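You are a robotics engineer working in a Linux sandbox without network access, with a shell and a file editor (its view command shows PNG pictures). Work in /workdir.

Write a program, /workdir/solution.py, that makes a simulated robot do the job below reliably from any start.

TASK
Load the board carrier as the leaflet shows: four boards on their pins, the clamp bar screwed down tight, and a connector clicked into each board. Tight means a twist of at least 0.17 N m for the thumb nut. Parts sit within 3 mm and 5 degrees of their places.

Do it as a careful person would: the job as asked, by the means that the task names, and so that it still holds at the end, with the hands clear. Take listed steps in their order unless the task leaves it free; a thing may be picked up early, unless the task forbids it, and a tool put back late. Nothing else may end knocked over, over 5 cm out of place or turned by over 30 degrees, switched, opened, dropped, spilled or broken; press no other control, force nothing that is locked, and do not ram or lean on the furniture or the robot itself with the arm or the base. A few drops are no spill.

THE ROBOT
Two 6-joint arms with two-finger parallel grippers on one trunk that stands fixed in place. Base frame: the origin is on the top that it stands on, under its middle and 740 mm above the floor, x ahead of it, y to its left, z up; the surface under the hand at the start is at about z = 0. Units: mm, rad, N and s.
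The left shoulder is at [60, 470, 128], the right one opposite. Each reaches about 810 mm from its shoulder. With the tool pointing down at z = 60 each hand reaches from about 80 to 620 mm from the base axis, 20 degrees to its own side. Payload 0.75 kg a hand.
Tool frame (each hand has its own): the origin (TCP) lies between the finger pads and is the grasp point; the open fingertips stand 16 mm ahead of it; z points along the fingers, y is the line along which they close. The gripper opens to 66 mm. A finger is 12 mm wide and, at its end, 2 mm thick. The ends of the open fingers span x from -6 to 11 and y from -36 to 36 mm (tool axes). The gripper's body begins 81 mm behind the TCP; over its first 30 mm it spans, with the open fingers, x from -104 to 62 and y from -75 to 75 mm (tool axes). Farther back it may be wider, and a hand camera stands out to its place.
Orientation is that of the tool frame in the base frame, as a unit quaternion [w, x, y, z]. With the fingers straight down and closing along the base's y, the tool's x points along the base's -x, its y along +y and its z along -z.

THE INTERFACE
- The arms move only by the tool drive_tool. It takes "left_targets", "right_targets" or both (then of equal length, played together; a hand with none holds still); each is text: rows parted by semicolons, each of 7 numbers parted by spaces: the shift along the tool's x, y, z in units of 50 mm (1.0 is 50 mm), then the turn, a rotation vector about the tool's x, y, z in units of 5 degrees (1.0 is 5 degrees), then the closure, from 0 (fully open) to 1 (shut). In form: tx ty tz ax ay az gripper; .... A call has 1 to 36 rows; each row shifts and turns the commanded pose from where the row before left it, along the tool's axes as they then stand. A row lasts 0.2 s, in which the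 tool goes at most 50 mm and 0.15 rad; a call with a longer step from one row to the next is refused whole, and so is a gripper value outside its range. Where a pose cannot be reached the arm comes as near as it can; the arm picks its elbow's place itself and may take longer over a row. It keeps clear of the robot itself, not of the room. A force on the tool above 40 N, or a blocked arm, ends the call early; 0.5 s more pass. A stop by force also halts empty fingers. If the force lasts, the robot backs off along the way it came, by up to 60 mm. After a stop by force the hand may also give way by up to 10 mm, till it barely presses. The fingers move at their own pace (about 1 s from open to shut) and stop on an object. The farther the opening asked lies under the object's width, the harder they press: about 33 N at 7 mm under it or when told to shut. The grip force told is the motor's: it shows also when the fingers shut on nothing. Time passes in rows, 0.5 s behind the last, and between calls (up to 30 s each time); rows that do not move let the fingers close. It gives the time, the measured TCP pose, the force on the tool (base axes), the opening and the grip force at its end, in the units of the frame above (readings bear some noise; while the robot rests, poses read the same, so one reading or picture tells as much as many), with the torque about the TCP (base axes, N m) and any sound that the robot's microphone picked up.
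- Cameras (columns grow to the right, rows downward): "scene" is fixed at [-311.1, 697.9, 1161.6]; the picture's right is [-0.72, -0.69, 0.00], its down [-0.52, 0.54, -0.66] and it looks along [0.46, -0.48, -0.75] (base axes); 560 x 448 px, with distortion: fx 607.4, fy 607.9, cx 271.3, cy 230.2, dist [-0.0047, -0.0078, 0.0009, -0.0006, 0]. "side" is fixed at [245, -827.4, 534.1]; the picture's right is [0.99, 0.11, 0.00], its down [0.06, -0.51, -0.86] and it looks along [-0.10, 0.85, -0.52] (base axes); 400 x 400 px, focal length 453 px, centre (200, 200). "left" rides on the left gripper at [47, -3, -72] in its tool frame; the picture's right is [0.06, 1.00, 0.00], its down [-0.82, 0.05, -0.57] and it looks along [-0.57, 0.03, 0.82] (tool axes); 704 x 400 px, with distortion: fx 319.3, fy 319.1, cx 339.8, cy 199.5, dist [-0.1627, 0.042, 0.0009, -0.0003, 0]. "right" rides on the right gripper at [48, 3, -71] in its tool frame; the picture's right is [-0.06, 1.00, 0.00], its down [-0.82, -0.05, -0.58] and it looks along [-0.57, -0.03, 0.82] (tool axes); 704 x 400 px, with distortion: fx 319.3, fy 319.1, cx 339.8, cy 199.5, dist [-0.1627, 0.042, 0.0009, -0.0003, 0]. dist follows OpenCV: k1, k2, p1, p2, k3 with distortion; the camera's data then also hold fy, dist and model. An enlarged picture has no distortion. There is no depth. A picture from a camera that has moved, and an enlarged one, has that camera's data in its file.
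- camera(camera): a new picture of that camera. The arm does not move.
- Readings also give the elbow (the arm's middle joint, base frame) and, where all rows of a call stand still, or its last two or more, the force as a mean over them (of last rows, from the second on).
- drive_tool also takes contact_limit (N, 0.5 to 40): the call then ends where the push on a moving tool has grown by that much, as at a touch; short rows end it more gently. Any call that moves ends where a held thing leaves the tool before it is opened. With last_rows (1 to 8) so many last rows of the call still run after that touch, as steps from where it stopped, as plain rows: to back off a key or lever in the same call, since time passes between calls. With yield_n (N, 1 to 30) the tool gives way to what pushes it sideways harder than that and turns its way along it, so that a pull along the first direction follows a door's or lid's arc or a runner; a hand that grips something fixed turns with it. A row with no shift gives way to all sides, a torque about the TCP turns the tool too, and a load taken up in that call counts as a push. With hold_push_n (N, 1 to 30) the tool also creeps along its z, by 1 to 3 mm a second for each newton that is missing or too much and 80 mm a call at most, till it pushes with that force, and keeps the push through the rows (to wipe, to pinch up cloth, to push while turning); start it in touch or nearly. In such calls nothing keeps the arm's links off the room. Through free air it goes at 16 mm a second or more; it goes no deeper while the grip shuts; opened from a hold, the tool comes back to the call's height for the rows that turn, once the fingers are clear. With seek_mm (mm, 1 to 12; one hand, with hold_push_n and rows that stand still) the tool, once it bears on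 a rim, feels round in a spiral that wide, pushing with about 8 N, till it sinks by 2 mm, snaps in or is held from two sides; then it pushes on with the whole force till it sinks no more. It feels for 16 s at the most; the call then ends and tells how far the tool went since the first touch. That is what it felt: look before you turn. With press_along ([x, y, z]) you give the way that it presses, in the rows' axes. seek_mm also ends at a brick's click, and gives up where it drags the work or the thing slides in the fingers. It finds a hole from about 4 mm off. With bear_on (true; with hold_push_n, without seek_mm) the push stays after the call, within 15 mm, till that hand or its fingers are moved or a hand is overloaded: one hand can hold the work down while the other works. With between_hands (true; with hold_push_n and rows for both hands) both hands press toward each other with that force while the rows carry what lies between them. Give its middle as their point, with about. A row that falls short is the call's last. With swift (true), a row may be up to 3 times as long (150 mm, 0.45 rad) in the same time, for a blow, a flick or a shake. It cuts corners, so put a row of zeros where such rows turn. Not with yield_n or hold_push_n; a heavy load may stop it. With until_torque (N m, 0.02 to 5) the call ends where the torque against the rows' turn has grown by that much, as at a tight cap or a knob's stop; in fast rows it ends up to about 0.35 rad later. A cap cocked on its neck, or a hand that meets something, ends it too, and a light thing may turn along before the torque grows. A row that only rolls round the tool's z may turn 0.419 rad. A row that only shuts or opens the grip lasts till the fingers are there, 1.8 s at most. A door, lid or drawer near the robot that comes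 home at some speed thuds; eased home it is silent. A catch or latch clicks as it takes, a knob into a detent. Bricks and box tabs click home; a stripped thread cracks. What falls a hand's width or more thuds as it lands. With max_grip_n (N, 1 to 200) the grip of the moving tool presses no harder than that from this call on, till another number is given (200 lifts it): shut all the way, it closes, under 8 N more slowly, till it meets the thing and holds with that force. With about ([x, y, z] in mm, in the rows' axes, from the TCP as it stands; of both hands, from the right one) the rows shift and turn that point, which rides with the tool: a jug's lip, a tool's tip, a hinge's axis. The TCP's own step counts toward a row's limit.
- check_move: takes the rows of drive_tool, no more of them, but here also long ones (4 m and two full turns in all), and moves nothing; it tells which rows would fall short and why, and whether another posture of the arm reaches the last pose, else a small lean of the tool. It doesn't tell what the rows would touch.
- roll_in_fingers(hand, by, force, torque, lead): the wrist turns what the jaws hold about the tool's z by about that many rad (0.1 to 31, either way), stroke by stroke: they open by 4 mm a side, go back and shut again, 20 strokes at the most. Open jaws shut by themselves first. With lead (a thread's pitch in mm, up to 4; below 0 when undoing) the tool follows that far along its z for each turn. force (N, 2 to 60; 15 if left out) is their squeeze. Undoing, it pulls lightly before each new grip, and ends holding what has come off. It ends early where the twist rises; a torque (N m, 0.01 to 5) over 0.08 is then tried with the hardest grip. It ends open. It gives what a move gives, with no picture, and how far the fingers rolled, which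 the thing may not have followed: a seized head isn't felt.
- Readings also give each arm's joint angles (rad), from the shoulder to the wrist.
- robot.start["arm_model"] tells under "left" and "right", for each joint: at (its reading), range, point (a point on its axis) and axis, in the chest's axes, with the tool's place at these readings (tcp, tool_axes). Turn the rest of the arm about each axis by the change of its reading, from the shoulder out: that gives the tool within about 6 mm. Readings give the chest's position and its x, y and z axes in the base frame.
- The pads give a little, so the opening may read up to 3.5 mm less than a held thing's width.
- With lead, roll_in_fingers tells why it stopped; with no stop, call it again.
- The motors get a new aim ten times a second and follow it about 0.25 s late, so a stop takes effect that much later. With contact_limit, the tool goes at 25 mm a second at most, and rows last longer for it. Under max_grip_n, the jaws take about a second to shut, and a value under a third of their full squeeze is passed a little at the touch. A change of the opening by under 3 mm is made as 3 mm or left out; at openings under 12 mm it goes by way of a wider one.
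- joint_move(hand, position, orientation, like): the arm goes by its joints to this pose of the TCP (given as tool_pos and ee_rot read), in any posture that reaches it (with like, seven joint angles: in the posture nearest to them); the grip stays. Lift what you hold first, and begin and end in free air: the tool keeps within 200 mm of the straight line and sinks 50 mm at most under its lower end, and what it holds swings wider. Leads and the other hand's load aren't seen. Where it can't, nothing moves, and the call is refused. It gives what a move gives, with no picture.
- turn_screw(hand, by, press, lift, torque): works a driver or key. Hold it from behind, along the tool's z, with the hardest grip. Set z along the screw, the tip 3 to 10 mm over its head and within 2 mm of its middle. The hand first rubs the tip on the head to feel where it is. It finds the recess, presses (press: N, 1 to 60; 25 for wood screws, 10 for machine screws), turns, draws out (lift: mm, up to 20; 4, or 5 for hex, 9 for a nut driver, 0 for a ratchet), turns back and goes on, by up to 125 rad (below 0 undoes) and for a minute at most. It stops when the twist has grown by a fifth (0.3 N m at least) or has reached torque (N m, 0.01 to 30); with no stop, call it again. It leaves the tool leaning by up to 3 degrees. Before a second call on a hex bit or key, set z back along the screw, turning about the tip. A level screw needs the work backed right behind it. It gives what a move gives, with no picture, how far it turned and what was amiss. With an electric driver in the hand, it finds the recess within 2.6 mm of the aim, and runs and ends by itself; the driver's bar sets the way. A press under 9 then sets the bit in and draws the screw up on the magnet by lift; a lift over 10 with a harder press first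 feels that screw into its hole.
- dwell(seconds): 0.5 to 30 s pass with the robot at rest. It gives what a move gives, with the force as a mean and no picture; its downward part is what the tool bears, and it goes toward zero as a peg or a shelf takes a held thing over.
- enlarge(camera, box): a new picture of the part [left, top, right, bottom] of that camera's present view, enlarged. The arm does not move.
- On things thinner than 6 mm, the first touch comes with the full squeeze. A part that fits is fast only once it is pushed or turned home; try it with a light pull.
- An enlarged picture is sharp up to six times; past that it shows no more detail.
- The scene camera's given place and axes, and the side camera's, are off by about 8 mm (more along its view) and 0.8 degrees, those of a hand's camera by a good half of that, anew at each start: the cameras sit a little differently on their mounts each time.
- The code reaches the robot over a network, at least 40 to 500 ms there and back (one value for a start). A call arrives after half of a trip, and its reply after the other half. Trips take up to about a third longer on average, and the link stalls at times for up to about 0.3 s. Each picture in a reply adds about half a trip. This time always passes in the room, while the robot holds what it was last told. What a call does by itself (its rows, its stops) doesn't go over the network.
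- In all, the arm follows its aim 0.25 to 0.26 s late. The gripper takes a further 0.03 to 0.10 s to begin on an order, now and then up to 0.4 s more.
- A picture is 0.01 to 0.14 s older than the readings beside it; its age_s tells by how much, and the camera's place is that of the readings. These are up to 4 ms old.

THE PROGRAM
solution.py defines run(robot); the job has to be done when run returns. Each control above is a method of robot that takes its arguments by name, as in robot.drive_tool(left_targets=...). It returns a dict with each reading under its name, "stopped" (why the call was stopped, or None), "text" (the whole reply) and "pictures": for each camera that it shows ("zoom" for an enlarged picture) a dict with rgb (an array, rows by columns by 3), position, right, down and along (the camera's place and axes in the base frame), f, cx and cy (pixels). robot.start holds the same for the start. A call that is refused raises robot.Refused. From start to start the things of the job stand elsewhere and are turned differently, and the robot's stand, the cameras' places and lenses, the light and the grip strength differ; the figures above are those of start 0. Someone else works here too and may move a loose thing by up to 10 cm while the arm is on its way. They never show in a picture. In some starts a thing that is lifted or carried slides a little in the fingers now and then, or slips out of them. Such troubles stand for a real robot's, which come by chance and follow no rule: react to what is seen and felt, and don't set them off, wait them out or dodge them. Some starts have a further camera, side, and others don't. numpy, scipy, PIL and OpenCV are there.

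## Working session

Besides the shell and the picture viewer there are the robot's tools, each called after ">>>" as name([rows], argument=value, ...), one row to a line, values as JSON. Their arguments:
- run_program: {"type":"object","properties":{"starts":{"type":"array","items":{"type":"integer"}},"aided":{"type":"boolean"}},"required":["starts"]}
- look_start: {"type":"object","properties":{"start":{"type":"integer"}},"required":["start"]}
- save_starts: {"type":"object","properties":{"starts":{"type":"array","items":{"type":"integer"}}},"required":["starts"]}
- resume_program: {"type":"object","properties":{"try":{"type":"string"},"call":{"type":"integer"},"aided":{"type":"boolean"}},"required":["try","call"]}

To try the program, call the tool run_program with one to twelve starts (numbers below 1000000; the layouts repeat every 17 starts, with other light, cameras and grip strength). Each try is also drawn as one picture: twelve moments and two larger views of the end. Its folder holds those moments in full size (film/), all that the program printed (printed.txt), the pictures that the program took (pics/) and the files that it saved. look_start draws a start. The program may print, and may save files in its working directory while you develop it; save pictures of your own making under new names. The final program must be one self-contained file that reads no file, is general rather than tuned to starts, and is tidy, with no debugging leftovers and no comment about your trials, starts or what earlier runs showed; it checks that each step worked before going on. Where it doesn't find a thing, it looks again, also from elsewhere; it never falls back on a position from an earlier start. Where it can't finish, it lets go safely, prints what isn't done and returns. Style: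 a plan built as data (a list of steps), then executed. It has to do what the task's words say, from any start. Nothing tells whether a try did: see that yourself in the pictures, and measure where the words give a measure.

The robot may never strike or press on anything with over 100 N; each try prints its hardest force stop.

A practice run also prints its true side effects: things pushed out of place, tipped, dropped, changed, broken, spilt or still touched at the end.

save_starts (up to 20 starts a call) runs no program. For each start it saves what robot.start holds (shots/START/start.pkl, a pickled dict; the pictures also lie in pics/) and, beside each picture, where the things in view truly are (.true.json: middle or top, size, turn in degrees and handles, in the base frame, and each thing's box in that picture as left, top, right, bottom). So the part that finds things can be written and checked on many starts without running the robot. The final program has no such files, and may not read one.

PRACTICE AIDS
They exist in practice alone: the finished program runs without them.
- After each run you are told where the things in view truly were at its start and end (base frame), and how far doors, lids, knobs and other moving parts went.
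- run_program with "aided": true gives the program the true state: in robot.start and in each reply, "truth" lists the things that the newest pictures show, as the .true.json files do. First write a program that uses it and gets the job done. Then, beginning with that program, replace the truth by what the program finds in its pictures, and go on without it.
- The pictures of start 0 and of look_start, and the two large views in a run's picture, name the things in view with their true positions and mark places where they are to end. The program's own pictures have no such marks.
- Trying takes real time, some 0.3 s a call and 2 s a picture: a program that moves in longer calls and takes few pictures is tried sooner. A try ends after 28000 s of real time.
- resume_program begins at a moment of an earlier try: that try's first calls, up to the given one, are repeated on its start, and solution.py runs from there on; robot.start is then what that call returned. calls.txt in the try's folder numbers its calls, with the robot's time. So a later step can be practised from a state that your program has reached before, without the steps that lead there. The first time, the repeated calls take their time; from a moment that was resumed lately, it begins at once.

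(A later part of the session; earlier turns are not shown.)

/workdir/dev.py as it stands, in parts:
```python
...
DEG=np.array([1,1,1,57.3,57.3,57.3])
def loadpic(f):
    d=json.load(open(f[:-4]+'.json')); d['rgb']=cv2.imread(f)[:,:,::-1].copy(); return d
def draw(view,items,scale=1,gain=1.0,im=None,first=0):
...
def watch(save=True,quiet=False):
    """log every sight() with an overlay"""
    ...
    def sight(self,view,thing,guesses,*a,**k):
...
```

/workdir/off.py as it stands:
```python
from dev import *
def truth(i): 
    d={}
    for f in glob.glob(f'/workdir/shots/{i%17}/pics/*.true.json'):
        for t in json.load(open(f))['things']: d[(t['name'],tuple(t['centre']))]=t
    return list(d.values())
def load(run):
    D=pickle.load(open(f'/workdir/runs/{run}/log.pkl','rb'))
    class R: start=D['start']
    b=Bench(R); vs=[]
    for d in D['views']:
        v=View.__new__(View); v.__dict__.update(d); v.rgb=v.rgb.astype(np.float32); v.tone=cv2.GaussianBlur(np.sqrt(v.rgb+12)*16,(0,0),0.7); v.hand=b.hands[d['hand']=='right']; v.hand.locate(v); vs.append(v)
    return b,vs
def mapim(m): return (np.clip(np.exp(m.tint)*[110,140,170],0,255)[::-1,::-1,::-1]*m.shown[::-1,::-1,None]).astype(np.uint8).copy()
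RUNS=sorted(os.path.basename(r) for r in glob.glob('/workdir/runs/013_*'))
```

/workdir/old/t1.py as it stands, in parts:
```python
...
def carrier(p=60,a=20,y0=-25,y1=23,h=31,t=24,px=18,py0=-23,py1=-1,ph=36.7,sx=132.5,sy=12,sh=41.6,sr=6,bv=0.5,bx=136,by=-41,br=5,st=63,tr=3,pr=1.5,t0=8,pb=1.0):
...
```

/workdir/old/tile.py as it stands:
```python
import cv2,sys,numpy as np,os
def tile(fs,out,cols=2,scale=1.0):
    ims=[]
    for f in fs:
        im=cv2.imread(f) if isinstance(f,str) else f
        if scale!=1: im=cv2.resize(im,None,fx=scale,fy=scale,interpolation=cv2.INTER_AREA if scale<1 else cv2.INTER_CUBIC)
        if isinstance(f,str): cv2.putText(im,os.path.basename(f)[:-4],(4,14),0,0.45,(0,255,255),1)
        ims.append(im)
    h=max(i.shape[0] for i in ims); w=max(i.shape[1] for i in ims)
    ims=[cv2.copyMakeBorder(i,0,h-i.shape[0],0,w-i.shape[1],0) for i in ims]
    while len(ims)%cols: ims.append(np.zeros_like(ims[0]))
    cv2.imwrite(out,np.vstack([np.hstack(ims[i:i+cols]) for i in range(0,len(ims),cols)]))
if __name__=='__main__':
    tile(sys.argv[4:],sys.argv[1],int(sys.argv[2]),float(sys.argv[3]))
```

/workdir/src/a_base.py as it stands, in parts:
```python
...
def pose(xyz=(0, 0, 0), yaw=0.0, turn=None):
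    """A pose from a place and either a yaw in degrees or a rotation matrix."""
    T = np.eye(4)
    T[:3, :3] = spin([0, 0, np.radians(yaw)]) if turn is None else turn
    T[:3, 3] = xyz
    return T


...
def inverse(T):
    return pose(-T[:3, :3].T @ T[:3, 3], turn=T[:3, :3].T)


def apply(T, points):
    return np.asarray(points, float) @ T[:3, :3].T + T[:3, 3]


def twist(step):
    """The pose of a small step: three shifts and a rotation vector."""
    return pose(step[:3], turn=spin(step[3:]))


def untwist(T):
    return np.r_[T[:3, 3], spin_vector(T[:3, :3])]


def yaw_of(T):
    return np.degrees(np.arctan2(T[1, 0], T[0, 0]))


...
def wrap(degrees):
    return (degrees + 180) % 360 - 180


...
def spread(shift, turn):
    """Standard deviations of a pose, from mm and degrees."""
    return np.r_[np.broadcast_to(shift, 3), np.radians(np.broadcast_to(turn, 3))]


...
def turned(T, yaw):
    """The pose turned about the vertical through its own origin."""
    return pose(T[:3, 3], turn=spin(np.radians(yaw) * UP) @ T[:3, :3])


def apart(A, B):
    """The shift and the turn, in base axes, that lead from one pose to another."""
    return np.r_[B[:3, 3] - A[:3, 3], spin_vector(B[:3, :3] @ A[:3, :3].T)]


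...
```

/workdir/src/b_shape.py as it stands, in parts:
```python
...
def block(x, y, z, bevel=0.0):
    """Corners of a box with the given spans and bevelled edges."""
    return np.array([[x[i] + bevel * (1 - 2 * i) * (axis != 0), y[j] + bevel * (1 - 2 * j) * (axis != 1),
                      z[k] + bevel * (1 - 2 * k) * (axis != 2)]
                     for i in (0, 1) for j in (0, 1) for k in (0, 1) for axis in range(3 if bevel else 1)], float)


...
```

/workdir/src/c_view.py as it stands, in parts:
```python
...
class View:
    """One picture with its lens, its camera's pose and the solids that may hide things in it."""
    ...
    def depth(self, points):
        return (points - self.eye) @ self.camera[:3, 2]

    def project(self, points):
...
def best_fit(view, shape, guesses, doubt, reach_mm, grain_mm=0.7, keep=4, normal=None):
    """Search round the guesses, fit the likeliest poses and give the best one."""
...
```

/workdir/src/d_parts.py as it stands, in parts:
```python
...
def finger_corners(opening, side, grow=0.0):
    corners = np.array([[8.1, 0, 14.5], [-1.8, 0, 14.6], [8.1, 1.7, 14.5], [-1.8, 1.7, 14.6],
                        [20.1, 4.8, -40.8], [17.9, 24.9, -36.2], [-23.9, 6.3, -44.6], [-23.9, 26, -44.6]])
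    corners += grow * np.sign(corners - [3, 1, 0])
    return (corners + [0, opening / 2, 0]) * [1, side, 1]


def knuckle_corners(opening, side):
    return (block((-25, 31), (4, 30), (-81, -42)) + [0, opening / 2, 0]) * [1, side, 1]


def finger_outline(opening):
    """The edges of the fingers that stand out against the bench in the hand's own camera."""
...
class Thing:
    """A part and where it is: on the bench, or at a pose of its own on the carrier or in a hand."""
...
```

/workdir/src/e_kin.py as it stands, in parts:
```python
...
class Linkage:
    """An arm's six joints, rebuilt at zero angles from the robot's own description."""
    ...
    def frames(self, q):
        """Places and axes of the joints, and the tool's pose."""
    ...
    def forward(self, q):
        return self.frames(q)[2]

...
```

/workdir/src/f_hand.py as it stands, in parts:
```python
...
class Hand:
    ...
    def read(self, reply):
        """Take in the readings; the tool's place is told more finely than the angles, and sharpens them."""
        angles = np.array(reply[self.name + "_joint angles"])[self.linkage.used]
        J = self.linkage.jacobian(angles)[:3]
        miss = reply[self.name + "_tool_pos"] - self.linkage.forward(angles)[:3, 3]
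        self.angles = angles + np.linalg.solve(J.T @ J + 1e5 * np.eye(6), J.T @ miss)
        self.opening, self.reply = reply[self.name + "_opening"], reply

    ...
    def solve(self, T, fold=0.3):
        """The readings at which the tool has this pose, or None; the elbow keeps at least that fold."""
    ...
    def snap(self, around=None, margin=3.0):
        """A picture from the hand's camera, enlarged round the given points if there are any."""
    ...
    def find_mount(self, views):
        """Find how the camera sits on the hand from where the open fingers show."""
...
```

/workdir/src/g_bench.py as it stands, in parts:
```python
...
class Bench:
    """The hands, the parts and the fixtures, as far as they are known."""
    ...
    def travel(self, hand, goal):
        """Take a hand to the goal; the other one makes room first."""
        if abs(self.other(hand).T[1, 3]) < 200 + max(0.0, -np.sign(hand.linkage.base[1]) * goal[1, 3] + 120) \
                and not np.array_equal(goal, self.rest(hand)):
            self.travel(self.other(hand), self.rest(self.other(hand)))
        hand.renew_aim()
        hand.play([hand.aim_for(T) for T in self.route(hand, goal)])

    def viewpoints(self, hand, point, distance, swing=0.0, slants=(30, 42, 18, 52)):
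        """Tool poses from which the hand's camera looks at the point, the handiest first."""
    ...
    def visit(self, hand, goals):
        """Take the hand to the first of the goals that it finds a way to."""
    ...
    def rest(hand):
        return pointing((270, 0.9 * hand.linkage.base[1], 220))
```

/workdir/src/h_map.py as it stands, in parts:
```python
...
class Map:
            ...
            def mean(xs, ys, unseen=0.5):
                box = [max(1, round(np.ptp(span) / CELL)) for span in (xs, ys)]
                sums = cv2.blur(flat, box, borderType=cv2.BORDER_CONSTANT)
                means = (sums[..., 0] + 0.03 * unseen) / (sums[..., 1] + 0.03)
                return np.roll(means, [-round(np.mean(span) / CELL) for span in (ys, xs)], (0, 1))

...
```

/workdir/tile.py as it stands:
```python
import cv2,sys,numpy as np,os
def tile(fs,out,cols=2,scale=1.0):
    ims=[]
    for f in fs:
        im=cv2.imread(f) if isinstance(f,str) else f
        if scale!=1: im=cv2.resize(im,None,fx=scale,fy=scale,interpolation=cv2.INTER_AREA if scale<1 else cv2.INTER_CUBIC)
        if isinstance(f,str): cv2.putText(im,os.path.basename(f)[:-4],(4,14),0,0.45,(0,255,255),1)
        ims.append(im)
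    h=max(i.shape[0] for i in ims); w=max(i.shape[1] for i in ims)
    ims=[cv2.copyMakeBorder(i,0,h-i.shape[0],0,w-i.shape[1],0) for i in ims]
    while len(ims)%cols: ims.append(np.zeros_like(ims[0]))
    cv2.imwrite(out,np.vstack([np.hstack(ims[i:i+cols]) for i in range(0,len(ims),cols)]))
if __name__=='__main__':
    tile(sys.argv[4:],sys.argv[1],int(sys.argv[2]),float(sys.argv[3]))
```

View /workdir/v/a.png

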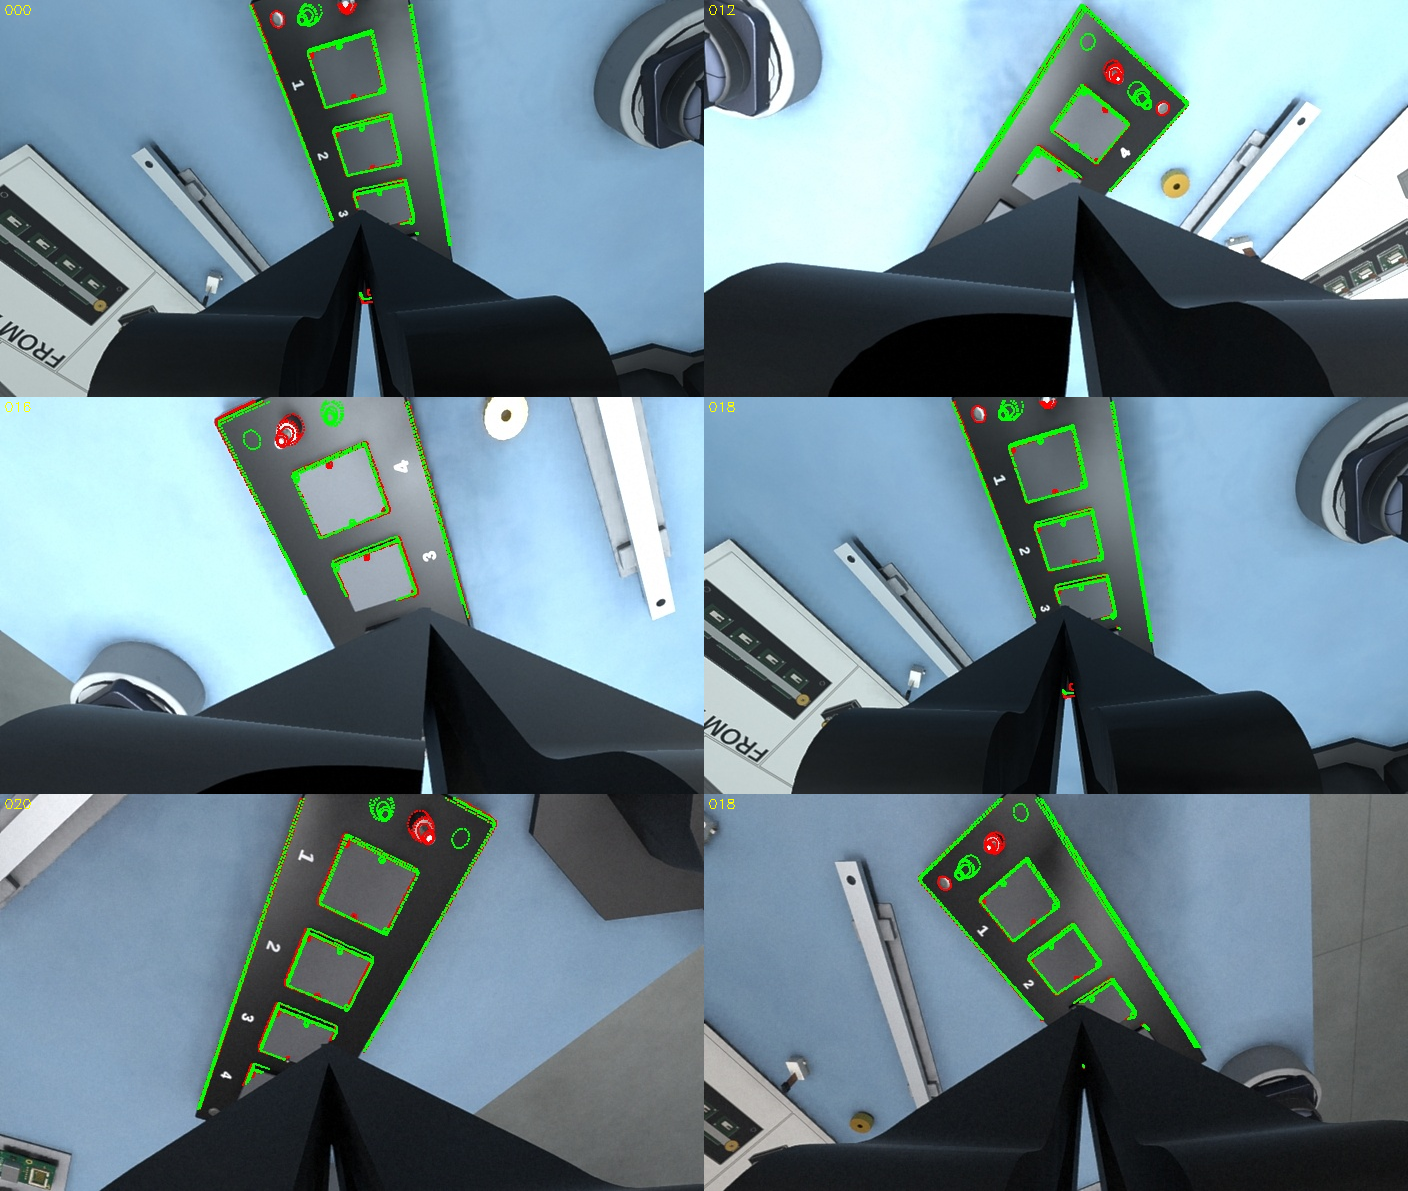

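```bash
cd /workdir && cat > t2.py <<'E'
from off import *
ims=[]
for r in ('014_start20','014_start25','014_start26'):
    D=pickle.load(open(f'runs/{r}/log.pkl','rb')); b,vs=load(r)
    for h,m in zip(b.hands,D['mounts']):
        print(r,h.name,untwist(h.told_mount@inverse(m))*DEG)
        f=sorted(glob.glob(f'runs/{r}/pics/*_{h.name}.png'))
        for k,op in ((0,66),(1,66),(2,0)):
            v=View(loadpic(f[k])); v.camera=m
            if k<2:
                v.camera=h.told_mount
                g=[pose(h.told_mount[:3,2]*mm) for mm in sorted(range(-18,19,3),key=abs)]
                fit=best_fit(v,finger_outline(66),g,spread(8,.5),18,.4); print('   ',round(fit.found,2),round(fit.length),untwist(fit.T)*DEG); v.camera=m
            if r!='014_start26' : ims.append(draw(v,[(finger_outline(op),np.eye(4))]))
tile(ims,'v/a.png',3,0.7)
E
python3 t2.py
```

```text
014_start20 left [ 7.56  5.6  -5.84  0.36  0.14  0.33]
    0.97 213 [ 7.55  5.6  -5.81  0.31  0.14  0.32]
    0.98 214 [ 7.56  5.6  -5.86  0.41  0.15  0.35]
014_start20 right [-8.29 -1.7  10.8  -0.25  0.2  -0.11]
    0.98 227 [-8.29 -1.68 10.8  -0.21  0.2  -0.08]
    0.98 227 [-8.3  -1.72 10.81 -0.29  0.19 -0.14]
014_start25 left [-5.77 -0.02 -0.    0.42 -0.08  0.43]
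    0.98 227 [-5.77 -0.05 -0.    0.36 -0.09  0.38]
    0.98 227 [-5.76  0.   -0.    0.48 -0.06  0.48]
014_start25 right [ 0.51  1.83 -3.88  0.16 -0.15  0.1 ]
    0.97 221 [ 0.51  1.83 -3.87  0.16 -0.15  0.1 ]
    0.98 221 [ 0.51  1.82 -3.88  0.15 -0.15  0.1 ]
014_start26 left [-0.99  2.22  0.92  0.26  0.13  0.71]
    0.98 227 [-0.99  2.23  0.92  0.27  0.13  0.72]
    0.99 227 [-0.99  2.21  0.93  0.25  0.13  0.71]
014_start26 right [ 2.11  3.25  4.95 -0.47 -0.37  0.19]
    0.97 225 [ 2.1   3.25  4.96 -0.47 -0.4   0.19]
    0.97 225 [ 2.11  3.25  4.94 -0.48 -0.35  0.2 ]
```

View /workdir/v/a.png

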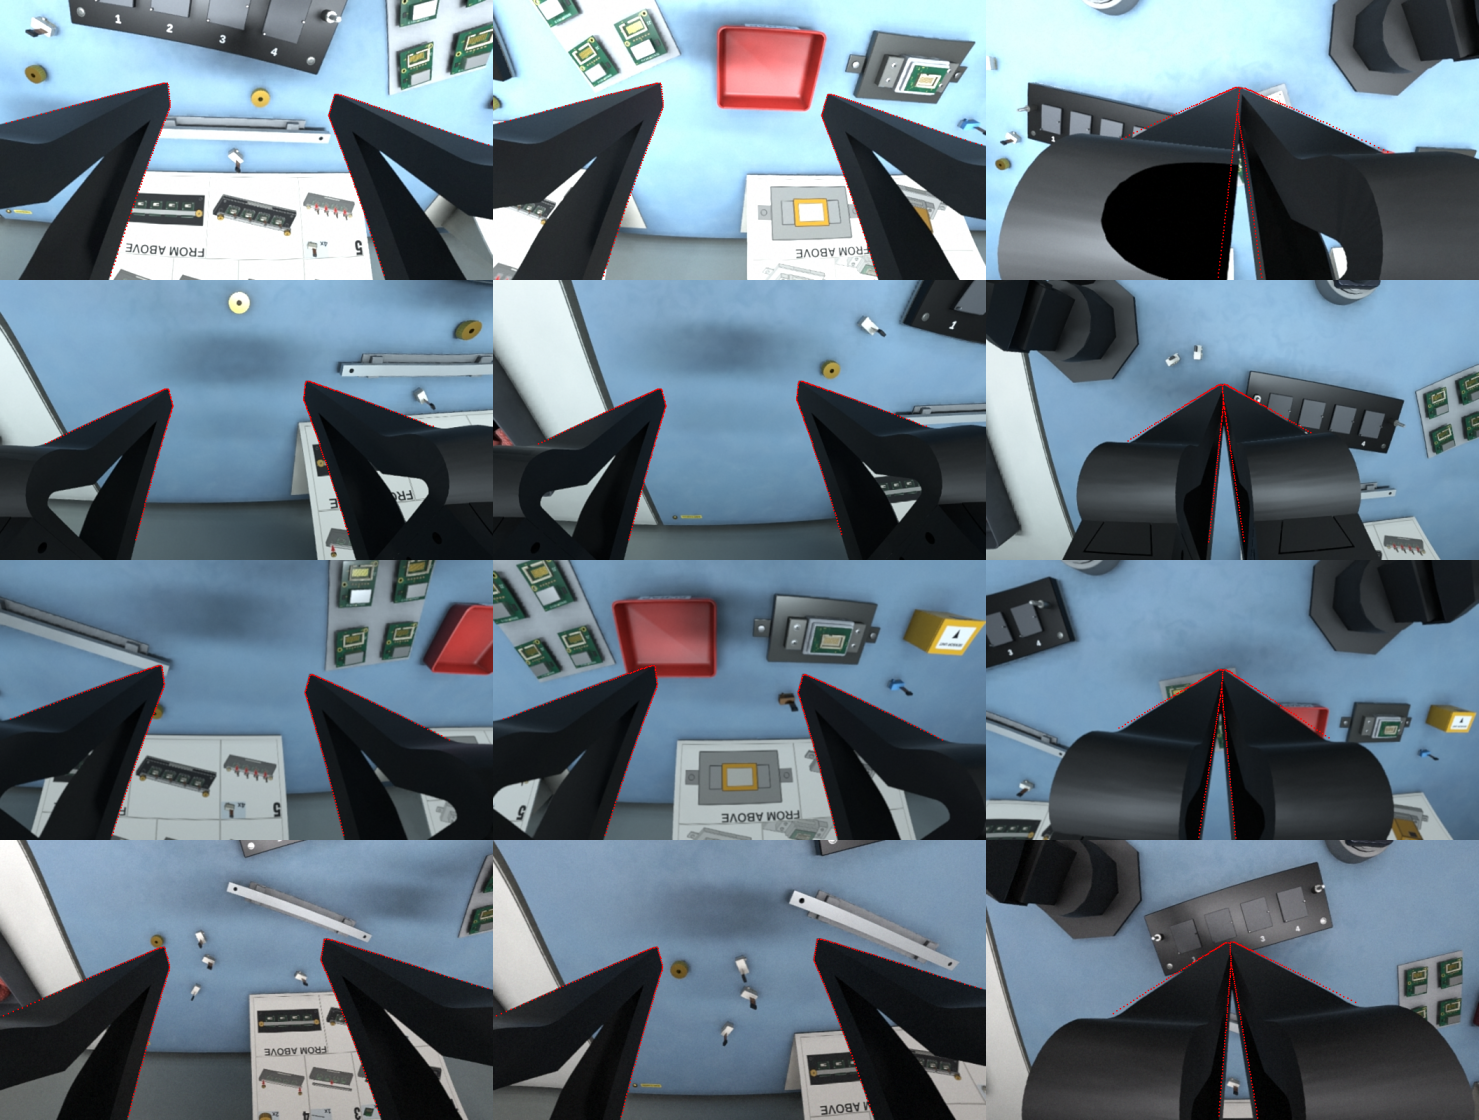

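```bash
cd /workdir && cat > t2.py <<'E'
from off import *
data=[]
for r in ('014_start20','014_start25','014_start26'):
    D=pickle.load(open(f'runs/{r}/log.pkl','rb')); b,vs=load(r)
    for h,m in zip(b.hands,D['mounts']):
        f=sorted(glob.glob(f'runs/{r}/pics/*_{h.name}.png'))
        for ks,op in (((0,1),66),((2,3,4,5,6),0)):
            V=[View(loadpic(f[k])) for k in ks if k<len(f)]; v=V[0]; v.camera=m
            mx=np.max([x.rgb[:,:,2] for x in V],0); dark=(mx<0.45*np.percentile(mx,80))
            data.append((v,op,dark))
def mask(v,op,p):
    cx,cz,r,y0,y1=p; im=np.zeros(v.rgb.shape[:2],np.uint8)
    for side in (-1,1):
        a=np.arange(24)*np.pi/12
        pts=np.array([[cx+r*np.cos(t),side*(op/2+y),cz+r*np.sin(t)] for t in a for y in np.linspace(y0,y1,6)])
        pts=pts[v.depth(pts)>3]; loc=(pts-v.eye)@v.camera[:3,:3]; 
        cv2.fillConvexPoly(im,cv2.convexHull(v.project(pts[np.abs(loc[:,:2]/loc[:,2:]).max(1)<2.5]).astype(np.int32)),1)
        cv2.fillConvexPoly(im,cv2.convexHull(v.project(finger_corners(op,side)).astype(np.int32)),1)
    return im
def cost(p): return sum((mask(v,op,p)!=d)[:300].sum() for v,op,d in data)
from scipy.optimize import minimize
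best=min((minimize(cost,x0,method='Nelder-Mead',options=dict(initial_simplex=np.vstack([x0,x0+3*np.eye(5)]),maxfev=500)) for x0 in (np.array([16,-55,12,4,30.]),np.array([20,-52,8,4,28.]))),key=lambda r:r.fun)
print(best.x,best.fun)
ims=[]
for v,op,d in data[:8]:
    im=v.rgb[:,:,::-1].astype(np.uint8).copy(); cv2.drawContours(im,cv2.findContours(mask(v,op,best.x),0,1)[0],-1,(0,0,255),2); ims.append(im)
tile(ims,'v/a.png',4,0.5)
E
python3 t2.py
cat > solution.py <<'E'
import sys; sys.path.insert(0,'/workdir')
from dev import *
import dev
def run(robot):
    sys.stdout=open('log.txt','w',buffering=1); watch(); t=time.time()
    b=Bench(robot); rng=np.random.default_rng(1)
    for h in sorted(b.hands,key=lambda h:abs(h.T[1,3])): b.travel(h,b.rest(h))
    for h in b.hands: h.find_mount([h.plain,h.snap()])
    c=[t for t in robot.start['truth'] if t['name']=='board carrier'][0]
    b.carrier=Thing(CARRIER,pose((*c['centre'][:2],0),c['yaw'])); b.things=[b.carrier]; T=b.carrier.T; out=[]
    for h in b.hands:
        for k in range(36):
            try: b.visit(h,b.viewpoints(h,apply(T,[rng.uniform(-60,60),0,25]),rng.uniform(230,370),rng.uniform(-170,170),(rng.uniform(0,52),)))
            except NoWay: continue
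            view=h.snap(apply(T,CARRIER.bulk.corners),35)
            guesses=[pose((view.eye-T[:3,3])*mm/370)@turned(T,yaw) for yaw in range(-8,9,2) for mm in (0,-14,14,-28,28)]
            fit=b.sight(view,b.carrier,guesses,spread(30,4),50,1.8,None)
            out.append(dict(hand=h.name,angles=view.angles,local=inverse(view.camera)@fit.T,info=fit.information,found=fit.found,aim=h.linkage.solve(h.aim),reply={k:v for k,v in h.reply.items() if k.startswith(h.name)}))
        b.travel(h,b.rest(h))
    pickle.dump(dict(data=out,start=robot.start,mounts=[h.mount for h in b.hands],carrier=T),open('log.pkl','wb'))
E
```

```text
[ 16.06 -50.73  10.38  10.12  25.91] 59432.0
```

>>> run_program(starts=[20,0], aided=true)

```text
start 20: the program ran to its end; ended at 445 s after 142 calls; force stops 0; side effects: none; picture: runs/015_start20/film.png
truly, at the start (base frame, mm): board carrier middle [245.0, -33.0, 31.0], turned 79.0 degrees; sensor board middle [204.0, 278.0, 17.0], turned -66.0 degrees; sensor board middle [231.0, 209.0, 17.0], turned -71.0 degrees; sensor board middle [282.0, 309.0, 17.0], turned -69.0 degrees; sensor board middle [309.0, 240.0, 17.0], turned -65.0 degrees; clamp bar middle [423.0, -2.0, 17.0], turned -90.0 degrees; sensor connector middle [272.0, -241.0, 19.0], turned -125.0 degrees; sensor connector middle [126.0, -260.0, 19.0], turned -7.0 degrees; sensor connector middle [473.0, 7.0, 19.0], turned -138.0 degrees; sensor connector middle [135.0, -305.0, 19.0], turned -62.0 degrees; thumb nut middle [369.0, 37.0, 7.0], turned -28.0 degrees; thumb nut middle [335.0, -285.0, 7.0], turned 60.0 degrees; bar rest middle [423.0, -2.0, 6.0], turned -90.0 degrees; board rest middle [256.0, 259.0, 6.0], turned -68.0 degrees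; carrier leaflet middle [609.0, 16.0, 133.0], turned -88.0 degrees
truly, at the end (base frame, mm): board carrier middle [245.0, -33.0, 31.0], turned 79.0 degrees; sensor board middle [204.0, 278.0, 17.0], turned -66.0 degrees; sensor board middle [231.0, 209.0, 17.0], turned -71.0 degrees; sensor board middle [282.0, 309.0, 17.0], turned -69.0 degrees; sensor board middle [309.0, 240.0, 17.0], turned -65.0 degrees; clamp bar middle [423.0, -2.0, 17.0], turned -90.0 degrees; sensor connector middle [272.0, -241.0, 19.0], turned -125.0 degrees; sensor connector middle [126.0, -260.0, 19.0], turned -7.0 degrees; sensor connector middle [473.0, 7.0, 19.0], turned -138.0 degrees; sensor connector middle [135.0, -305.0, 19.0], turned -62.0 degrees; thumb nut middle [369.0, 37.0, 7.0], turned -28.0 degrees; thumb nut middle [335.0, -285.0, 7.0], turned 60.0 degrees; red scrap tray middle [315.0, 460.0, 15.0], turned -90.0 degrees; board rest middle [256.0, 259.0, 6.0], turned -68.0 degrees; scorched sensor plug middle [414.0, 630.0, 19.0], turned -84.0 degrees; sensor unit leaflet middle [604.0, 660.0, 133.0], turned -90.0 degrees

start 0: the program ran to its end; ended at 373 s after 135 calls; force stops 0; side effects: none; picture: runs/015_start0/film.png
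truly, at the start (base frame, mm): board carrier middle [252.0, -47.0, 31.0], turned -91.0 degrees; sensor board middle [112.0, 235.0, 17.0], turned -64.0 degrees; sensor board middle [142.0, 168.0, 17.0], turned -69.0 degrees; sensor board middle [189.0, 269.0, 17.0], turned -67.0 degrees; sensor board middle [219.0, 201.0, 17.0], turned -63.0 degrees; clamp bar middle [355.0, -33.0, 17.0], turned -90.0 degrees; sensor connector middle [262.0, -397.0, 19.0], turned -13.0 degrees; sensor connector middle [364.0, -237.0, 19.0], turned -39.0 degrees; sensor connector middle [352.0, -292.0, 19.0], turned -164.0 degrees; sensor connector middle [371.0, -330.0, 19.0], turned 92.0 degrees; thumb nut middle [194.0, -232.0, 7.0], turned -72.0 degrees; thumb nut middle [201.0, -294.0, 7.0], turned 35.0 degrees; scorched sensor plug middle [364.0, 580.0, 19.0], turned -84.0 degrees; sensor unit leaflet middle [553.0, 610.0, 133.0], turned -90.0 degrees; red scrap tray middle [265.0, 410.0, 15.0], turned -90.0 degrees; board rest middle [166.0, 218.0, 6.0], turned -66.0 degrees
truly, at the end (base frame, mm): board carrier middle [252.0, -47.0, 31.0], turned -91.0 degrees; sensor board middle [112.0, 235.0, 17.0], turned -64.0 degrees; sensor board middle [142.0, 168.0, 17.0], turned -69.0 degrees; sensor board middle [189.0, 269.0, 17.0], turned -67.0 degrees; sensor board middle [219.0, 201.0, 17.0], turned -63.0 degrees; clamp bar middle [355.0, -33.0, 17.0], turned -90.0 degrees; sensor connector middle [262.0, -397.0, 19.0], turned -13.0 degrees; sensor connector middle [364.0, -237.0, 19.0], turned -39.0 degrees; sensor connector middle [352.0, -292.0, 19.0], turned -164.0 degrees; sensor connector middle [371.0, -330.0, 19.0], turned 92.0 degrees; thumb nut middle [194.0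, -232.0, 7.0], turned -72.0 degrees; thumb nut middle [201.0, -294.0, 7.0], turned 35.0 degrees; red scrap tray middle [265.0, 410.0, 15.0], turned -90.0 degrees; scorched sensor plug middle [364.0, 580.0, 19.0], turned -84.0 degrees; board rest middle [166.0, 218.0, 6.0], turned -66.0 degrees; sensor unit leaflet middle [553.0, 610.0, 133.0], turned -90.0 degrees
```

View /workdir/v/a.png

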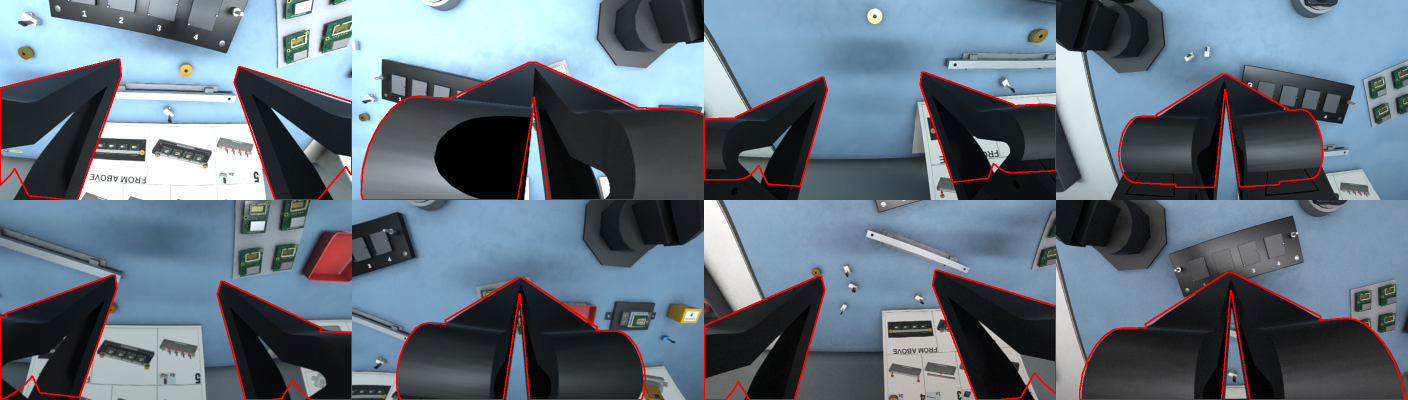

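```bash
cd /workdir && python3 - <<'E'
s=open('src/d_parts.py').read()
s=s.replace('''    return (block((-25, 31), (4, 30), (-81, -42)) + [0, opening / 2, 0]) * [1, side, 1]''',
'''    corners = np.vstack([rod(16, -50.7, (6, 11), (27, 11), sides=10)[:, [0, 2, 1]], block((-25, 15), (4, 27), (-81, -44))])
    return (corners + [0, opening / 2, 0]) * [1, side, 1]''')
open('src/d_parts.py','w').write(s)
E
cat > t3.py <<'E'
from dev import *
for r in ('015_start20','015_start0'):
    D=pickle.load(open(f'runs/{r}/log.pkl','rb'))
    for hn,mount in zip(('left','right'),D['mounts']):
        L=Linkage(D['start'],hn); data=[d for d in D['data'] if d['hand']==hn and d['found']>0.55]
        T=D['carrier']
        # per-view joint error that explains the sighting exactly (carrier at truth)
        print(r,hn,len(data))
        rows=[]
        for d in data:
            tool=T@inverse(d['local'])@inverse(mount); q=L.solve(tool); e=wrap(np.degrees(q-d['angles']))
            lag=wrap(np.degrees(d['aim']-d['angles']))
            rows.append(np.r_[np.degrees(d['angles']),e,lag,d['found']])
        rows=np.array(rows); rows=rows[np.argsort(rows[:,3])]
        if r=='015_start20':
            for x in rows[::2]: print(x[:6].round().astype(int),x[6:12].round(1),x[12:18].round(1),round(x[18],2))
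        print('mean',rows[:,6:12].mean(0),'sd',rows[:,6:12].std(0))
E
python3 t3.py
```

```text
015_start20 left 27
[ 98  -2 100 -26  73  73] [ 1.3  0.1 -0.3 -0.  -1.6 -0.3] [ 0.2 -0.9  0.4 -0.4 -0.4  0.2] 0.64
[ 89 -16 111 -18  67  46] [ 1.8  0.  -0.2 -0.4 -1.4  0.4] [-0.2 -1.   0.1 -0.  -0.4 -0.7] 0.56
[ 90   6  85 -16  77  52] [ 0.9 -0.4  0.2  0.2 -2.  -0.7] [ 0.1 -0.3 -0.7 -0.4 -0.   0.1] 0.68
[ 85  23  63 -13  93  80] [ 1.  -0.6  0.7  0.1 -2.3 -0.5] [ 0.1 -0.7 -0.5 -0.2  0.1 -0.2] 0.69
[ 81  25  46  -5 109  80] [ 1.1 -0.6  0.9 -0.  -2.5 -0.3] [-0.1 -0.1 -1.4  0.1  0.4 -0. ] 0.66
[ 78  34  44  -3 103  63] [ 0.9 -1.   1.6 -0.  -2.9 -0.5] [ 0.2 -2.3  0.4  0.1 -0.4 -0.1] 0.68
[ 73  29  49  -1 101  23] [ 0.7 -1.9  3.2  0.3 -3.9 -0.9] [-0.  -0.2 -1.1  0.1  0.3 -0. ] 0.7
[ 71  26  44   0 113  19] [-0.  -1.1  1.6  1.2 -2.6 -1.2] [ 0.  -1.9  0.1 -0.  -0.2 -0.6] 0.62
[ 66  37  47   2  96 -55] [ 0.5 -1.5  2.7  0.6 -3.3 -1. ] [ 0.1 -0.3 -1.  -0.1  0.1 -0.4] 0.64
[ 62  24  65   6  86 -42] [ 0.4 -1.3  2.1  0.6 -3.  -1.4] [-0.1 -1.5 -0.6  0.3  0.1 -0.5] 0.63
[ 62 -13 123   8  40 -16] [ 1.6 -1.   1.2 -0.9 -2.8  0.4] [-0.3 -0.   0.1  0.8 -0.5 -1.1] 0.63
[ 65  28  62  11  89 108] [ 1.1 -1.5  2.4 -0.3 -3.6 -0.7] [-0.1 -2.   0.3  0.2 -0.5 -0.4] 0.68
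[ 55  21  67  15  85 -57] [ 0.2 -1.1  1.8  0.8 -2.7 -1.6] [ 0.1 -1.5 -0.5  0.3  0.2 -0.6] 0.69
[ 39  -7 104  27  71 -68] [ 0.5 -1.1  1.4  0.4 -2.3 -1.5] [ 0.1  0.1 -1.   0.3 -0.5 -0.3] 0.65
mean [ 0.77 -1.16  1.79  0.24 -2.89 -0.81] sd [0.47 0.71 1.29 0.53 0.81 0.55]
015_start20 right 33
[ 89  -4 113 -28  58  70] [-0.4  0.1  0.2  0.3 -0.1 -0.8] [-0.1 -0.2 -0.1 -0.6 -0.1 -0. ] 0.65
[ 93  17  71 -19  95  94] [-0.1 -0.6  1.2  0.3 -0.4 -0.6] [ 0.1 -0.1 -1.1 -0.8  0.3  0.1] 0.64
[ 78  -7 118 -17  43  35] [-0.2  0.3  0.3 -0.2 -0.4 -0.4] [-0.4 -0.1 -0.2 -0.3 -0.6 -0.7] 0.68
[ 72  -2 117 -10  38  20] [-0.6  0.3 -0.2  1.2  0.2 -1.8] [-0.  -0.  -0.4 -0.2 -0.5 -0.4] 0.73
[ 75  36  45  -6 110 145] [-0.2  0.1 -0.2  0.7  0.4 -0.9] [ 0.   0.  -0.7 -0.3  0.1 -0.1] 0.73
[74 15 77 -4 85 48] [ 0.1 -0.3  0.8  0.  -0.4 -0.6] [-0.2 -1.4 -0.4 -0.3 -0.1 -0.3] 0.7
[  66   15   73   -2   89 -160] [-0.1  0.4 -0.3  0.4  0.4 -0.9] [-0.3 -0.7 -1.4  0.1  0.5 -0.9] 0.68
[  66   11   82   -1   82 -168] [ 0.   0.2  0.   0.3  0.1 -0.7] [-0.1  0.2 -1.5 -0.1  0.3 -0.5] 0.63
[ 72  31  50   0  99 100] [-0.   0.2 -0.   0.4  0.3 -0.8] [ 0.2  0.7 -2.6 -0.   1.   0.1] 0.66
[  66   35   52    0   97 -159] [-0.3  0.8 -1.   0.7  0.9 -1.1] [-0.1 -1.5 -1.2  0.1  0.6 -0.2] 0.72
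[ 66  20  67   7  91 126] [ 0.3  0.1  0.  -0.   0.2 -0.6] [ 0.  -1.4 -0.9  0.   0.3 -0.3] 0.67
[ 57  11  90  10  73 -57] [-0.2  0.9 -1.5  0.1  1.5 -1. ] [-0.1  0.1 -0.6  0.2 -0.3 -0.3] 0.67
[ 64  31  45  12  98 129] [ 0.1  0.4 -0.4  0.3  0.6 -0.7] [ 0.3 -1.2 -1.6 -0.3  0.4 -0.1] 0.62
[ 52  30  50  13 101 -87] [-0.3  1.1 -1.6  0.8  1.3 -1. ] [-0.   1.1 -3.5  0.2  1.4  0.1] 0.71
[ 44  -2  89  14  87 -65] [-0.9  0.9 -0.5  1.2  0.6 -1.8] [-0.3  0.2 -1.3  0.3  0.  -0.6] 0.7
[ 59  25  49  17 110  86] [-0.  -0.2  0.5  0.3  0.1 -1.1] [ 0.4 -1.3 -1.  -0.2  0.3 -0.3] 0.67
[ 28 -16 115  27  75 -80] [-0.6  1.3 -1.   0.8  1.  -1.6] [ 0.6 -0.4 -0.4  0.2 -0.5  0.2] 0.62
mean [-0.22  0.31 -0.12  0.48  0.33 -0.99] sd [0.36 0.51 0.76 0.43 0.53 0.45]
015_start0 left 23
mean [-0.56 -0.59  1.31  1.07 -0.18 -1.51] sd [0.42 0.59 1.06 0.62 0.78 0.4 ]
015_start0 right 33
mean [-0.69 -2.28  3.22  4.65 -4.02  1.44] sd [0.63 0.86 1.36 0.67 0.86 0.8 ]
```

```bash
cd /workdir && cat > t3.py <<'E'
from dev import *
import copy
def grav(L,q):
    pts,axes,T=L.frames(q)
    ms=[((pts[1]+pts[2])/2,0.8,2),((pts[2]+pts[4])/2,0.7,4),(apply(T,[0,0,-170]),0.3,5),(apply(T,[-10,0,-100]),0.6,6)]
    return np.array([sum(m*9.81e-3*np.cross(p-pts[j],-UP)@axes[j] for p,m,n in ms if j<n) for j in range(6)])
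def fitm(D,hn,terms,verbose=False):
    mount=D['mounts'][hn=='right']; L0=Linkage(D['start'],hn); data=[d for d in D['data'] if d['hand']==hn and d['found']>0.55]; T=D['carrier']
    sig=dict(off=[1.5,1.5,1.5,3,3,3],car=[1,1,.5],mrot=[.5]*3,mpos=[1]*3,comp=[.5]*6,base=[3,3,3,.5,.5],link=[3,3,3,3],back=[.5]*6,gsign=[.5]*6,scale=[.01]*6,harm=[.5]*12,foc=[.01])
    sig={k:np.array(v) for k,v in sig.items() if k in terms}; n=np.cumsum([0]+[len(v) for v in sig.values()])
    G=[grav(L0,d['angles']) for d in data]; W=[]
    for d in data:
        lever=np.block([[np.eye(3),np.cross(np.eye(3),inverse(d['local'])[:3,3])],[np.zeros((3,3)),np.eye(3)]])
        W.append(np.linalg.inv(np.linalg.cholesky(np.linalg.inv(d['info'])+lever@np.diag(spread(.5,.1)**2)@lever.T+np.diag(spread(.2,.1)**2))))
    def res(x,raw=False):
        p={k:x[n[i]:n[i+1]]*v for i,(k,v) in enumerate(sig.items())}; g=lambda k,m:p.get(k,np.zeros(m))
        L=copy.copy(L0); l=g('link',4); L.upper=L0.upper+[l[0],0,l[1]]; L.fore=L0.fore+l[2]; L.tool=L0.tool+l[3]
        B=twist(np.r_[g('base',5)[:3],np.radians(g('base',5)[3:]),0]); M=mount@twist(np.r_[g('mpos',3),np.radians(g('mrot',3))])
        c=g('car',3); C=pose((T[0,3]+c[0],T[1,3]+c[1],0),yaw_of(T)+c[2]); out=[]
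        for d,t,w in zip(data,G,W):
            q=d['angles']; e=g('off',6)+g('comp',6)*t+g('gsign',6)*np.tanh(t/0.03)+g('back',6)*np.tanh(np.degrees(d['aim']-q)/.2)+g('harm',12)[:6]*np.sin(q)+g('harm',12)[6:]*np.cos(q)
            loc=d['local'].copy(); loc[2,3]*=1+g('foc',1)[0]
            cam=B@L.forward(q*(1+g('scale',6))+np.radians(e))@M; r=untwist(inverse(C)@cam@loc)
            out.append(np.r_[apart(cam,C@inverse(loc))*DEG,r*DEG] if raw else w@r)
        return (np.array(out),p) if raw else np.r_[np.concatenate(out),x]
    s=least_squares(res,np.zeros(n[-1]),loss='soft_l1',f_scale=2); r,p=res(s.x,True)
    return s.cost/len(data),np.sqrt((r**2).mean(0)),p,r
if __name__=='__main__':
  for r in ('015_start20','015_start0'):
    D=pickle.load(open(f'runs/{r}/log.pkl','rb'))
    for hn in ('left','right'):
        print(r,hn)
        for extra in ('','mrot','mrot mpos','mrot comp','mrot base','mrot link','mrot back','mrot gsign','mrot scale','mrot harm','mrot foc'):
            c,rms,p,_=fitm(D,hn,['off','car']+extra.split()); k=(extra.split() or ['off'])[-1]
            print(f'  {extra:11s} {c:5.1f}',rms[:9].round(1),p[k].round(3 if k in('scale','foc') else 2))
E
python3 t3.py
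```

```text
015_start20 left
                5.1 [2.  1.  1.1 0.2 0.5 0.1 0.7 0.9 0.6] [ 0.73 -0.08  0.02  0.23 -2.27 -1.82]
  mrot          4.0 [1.7 1.  1.1 0.2 0.4 0.1 0.5 0.5 0.5] [-0.08  0.32 -0.98]
  mrot mpos     3.5 [1.7 0.8 1.1 0.1 0.4 0.1 0.4 0.4 0.6] [ 0.73 -1.5   0.19]
  mrot comp     3.9 [1.8 0.9 1.1 0.1 0.4 0.1 0.4 0.5 0.5] [ 0.   -0.03 -0.09 -0.1  -0.06 -0.  ]
  mrot base     3.1 [1.8 0.8 0.8 0.1 0.4 0.1 0.2 0.3 0.3] [-4.41  1.72  0.2  -0.27  0.27]
  mrot link     3.8 [1.8 0.9 1.1 0.1 0.4 0.1 0.4 0.4 0.5] [-0.04 -0.37  0.32  0.88]
  mrot back     3.7 [1.7 0.9 1.  0.1 0.3 0.1 0.5 0.5 0.5] [-0.02  0.13 -0.02 -0.03 -0.    0.05]
  mrot gsign    4.0 [1.7 1.  1.1 0.2 0.4 0.1 0.4 0.4 0.5] [-0.    0.   -0.01 -0.02 -0.   -0.06]
  mrot scale    3.9 [1.8 0.9 1.1 0.1 0.4 0.1 0.4 0.5 0.5] [-0. -0.  0.  0.  0.  0.]
  mrot harm     3.9 [1.8 0.9 1.1 0.1 0.4 0.1 0.4 0.5 0.5] [-0.01 -0.17 -0.17  0.06  0.05  0.01  0.1  -0.12 -0.09 -0.15 -0.13 -0.05]
  mrot foc      4.0 [1.7 1.  1.1 0.2 0.4 0.1 0.5 0.5 0.6] [-0.]
015_start20 right
                3.8 [1.6 0.9 1.1 0.2 0.4 0.1 0.4 0.7 0.5] [-0.13  0.28 -0.17  0.49  0.4  -0.24]
  mrot          3.1 [1.3 0.8 1.1 0.2 0.3 0.1 0.5 0.6 0.5] [-0.1  -0.53  1.02]
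  mrot mpos     2.3 [1.1 0.7 1.  0.2 0.3 0.1 0.3 0.4 0.5] [-0.91 -1.91  0.9 ]
  mrot comp     2.9 [1.3 0.8 1.  0.2 0.3 0.1 0.4 0.5 0.4] [ 0.   -0.04 -0.08 -0.49 -0.09 -0.01]
  mrot base     2.5 [1.3 0.7 0.9 0.2 0.3 0.1 0.3 0.4 0.5] [ 2.27  1.11  1.44  0.51 -0.28]
  mrot link     2.8 [1.3 0.7 1.  0.2 0.3 0.1 0.4 0.4 0.5] [0.46 0.78 0.98 2.32]
  mrot back     2.9 [1.4 0.8 1.1 0.2 0.3 0.1 0.4 0.5 0.5] [ 0.08 -0.    0.01  0.1   0.03  0.05]
  mrot gsign    3.0 [1.3 0.8 1.1 0.2 0.3 0.1 0.5 0.5 0.5] [ 0.    0.04 -0.03 -0.06 -0.   -0.11]
  mrot scale    2.8 [1.3 0.8 1.  0.2 0.3 0.1 0.4 0.4 0.4] [-0.   -0.    0.    0.01  0.    0.  ]
  mrot harm     2.8 [1.3 0.8 1.  0.2 0.3 0.1 0.4 0.4 0.4] [ 0.04 -0.21 -0.01  0.35  0.02  0.05  0.08 -0.09 -0.02 -0.07 -0.11 -0.02]
  mrot foc      3.1 [1.3 0.8 1.1 0.2 0.3 0.1 0.5 0.6 0.5] [-0.]
015_start0 left
                5.6 [2.4 1.1 1.5 0.2 0.6 0.1 0.8 0.9 0.7] [-0.47  0.07  0.2   1.    0.3  -1.09]
  mrot          4.9 [2.5 1.1 1.5 0.2 0.6 0.1 0.6 0.6 0.6] [-0.07 -0.06 -0.23]
  mrot mpos     4.6 [2.5 0.9 1.5 0.2 0.6 0.1 0.5 0.5 0.6] [ 0.23 -1.12  1.32]
  mrot comp     4.7 [2.5 0.9 1.5 0.2 0.6 0.1 0.5 0.5 0.6] [ 0.   -0.04 -0.03 -0.58 -0.01  0.  ]
  mrot base     4.4 [2.4 0.9 1.5 0.2 0.6 0.1 0.5 0.5 0.6] [ 0.93  0.71 -0.69 -0.32 -0.14]
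  mrot link     4.5 [2.4 0.8 1.5 0.2 0.6 0.1 0.5 0.5 0.6] [-0.2  -0.54 -0.89  1.16]
  mrot back     4.7 [2.4 1.  1.5 0.2 0.6 0.1 0.5 0.6 0.6] [ 0.07 -0.02 -0.02  0.12 -0.03  0.03]
  mrot gsign    4.8 [2.5 1.  1.5 0.2 0.6 0.1 0.5 0.5 0.6] [-0.    0.01  0.01 -0.08  0.02  0.01]
  mrot scale    4.6 [2.5 0.9 1.5 0.2 0.6 0.1 0.5 0.5 0.6] [-0.   -0.01 -0.    0.   -0.   -0.  ]
  mrot harm     4.5 [2.5 0.9 1.5 0.2 0.6 0.1 0.5 0.5 0.6] [-0.35 -0.35 -0.15  0.25  0.29 -0.03  0.09 -0.16  0.13 -0.04  0.15 -0.06]
  mrot foc      4.8 [2.4 0.9 1.5 0.2 0.6 0.1 0.5 0.6 0.6] [0.]
015_start0 right
                9.3 [2.9 1.4 2.9 0.2 0.7 0.1 1.7 1.4 1.9] [-0.34 -0.46  0.32  4.55 -3.09  0.73]
  mrot          7.8 [2.7 1.4 3.  0.2 0.6 0.1 1.5 0.8 1.9] [ 0.07  0.4  -0.14]
  mrot mpos     7.2 [2.7 1.2 2.9 0.2 0.6 0.1 1.3 0.8 1.9] [ 0.3  -1.74  0.77]
  mrot comp     7.5 [2.7 1.3 3.  0.2 0.6 0.1 1.3 0.8 1.9] [-0.   -0.05 -0.25 -0.46 -0.22 -0.01]
  mrot base     6.2 [2.5 1.3 2.5 0.2 0.6 0.1 1.5 0.7 1.6] [-4.73 -4.06  4.72  0.85  0.09]
  mrot link     7.5 [2.9 1.3 2.9 0.2 0.7 0.1 1.3 0.8 1.8] [-0.52 -0.92 -0.29  0.29]
  mrot back     7.6 [2.7 1.4 3.  0.2 0.6 0.1 1.4 0.8 1.9] [-0.01  0.    0.05  0.05  0.07 -0.01]
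  mrot gsign    7.7 [2.7 1.4 3.  0.2 0.6 0.1 1.4 0.8 1.9] [ 0.   -0.04  0.02 -0.03 -0.02 -0.22]
  mrot scale    7.5 [2.7 1.3 2.9 0.2 0.6 0.1 1.3 0.8 1.9] [ 0.   -0.   -0.    0.01  0.    0.  ]
  mrot harm     7.4 [2.7 1.3 2.9 0.2 0.6 0.1 1.2 0.8 1.9] [-0.46 -0.27 -0.11  0.39 -0.03  0.06 -0.27 -0.2   0.03 -0.31 -0.16 -0.04]
  mrot foc      7.8 [2.7 1.4 3.  0.2 0.6 0.1 1.5 0.9 1.9] [-0.]
```

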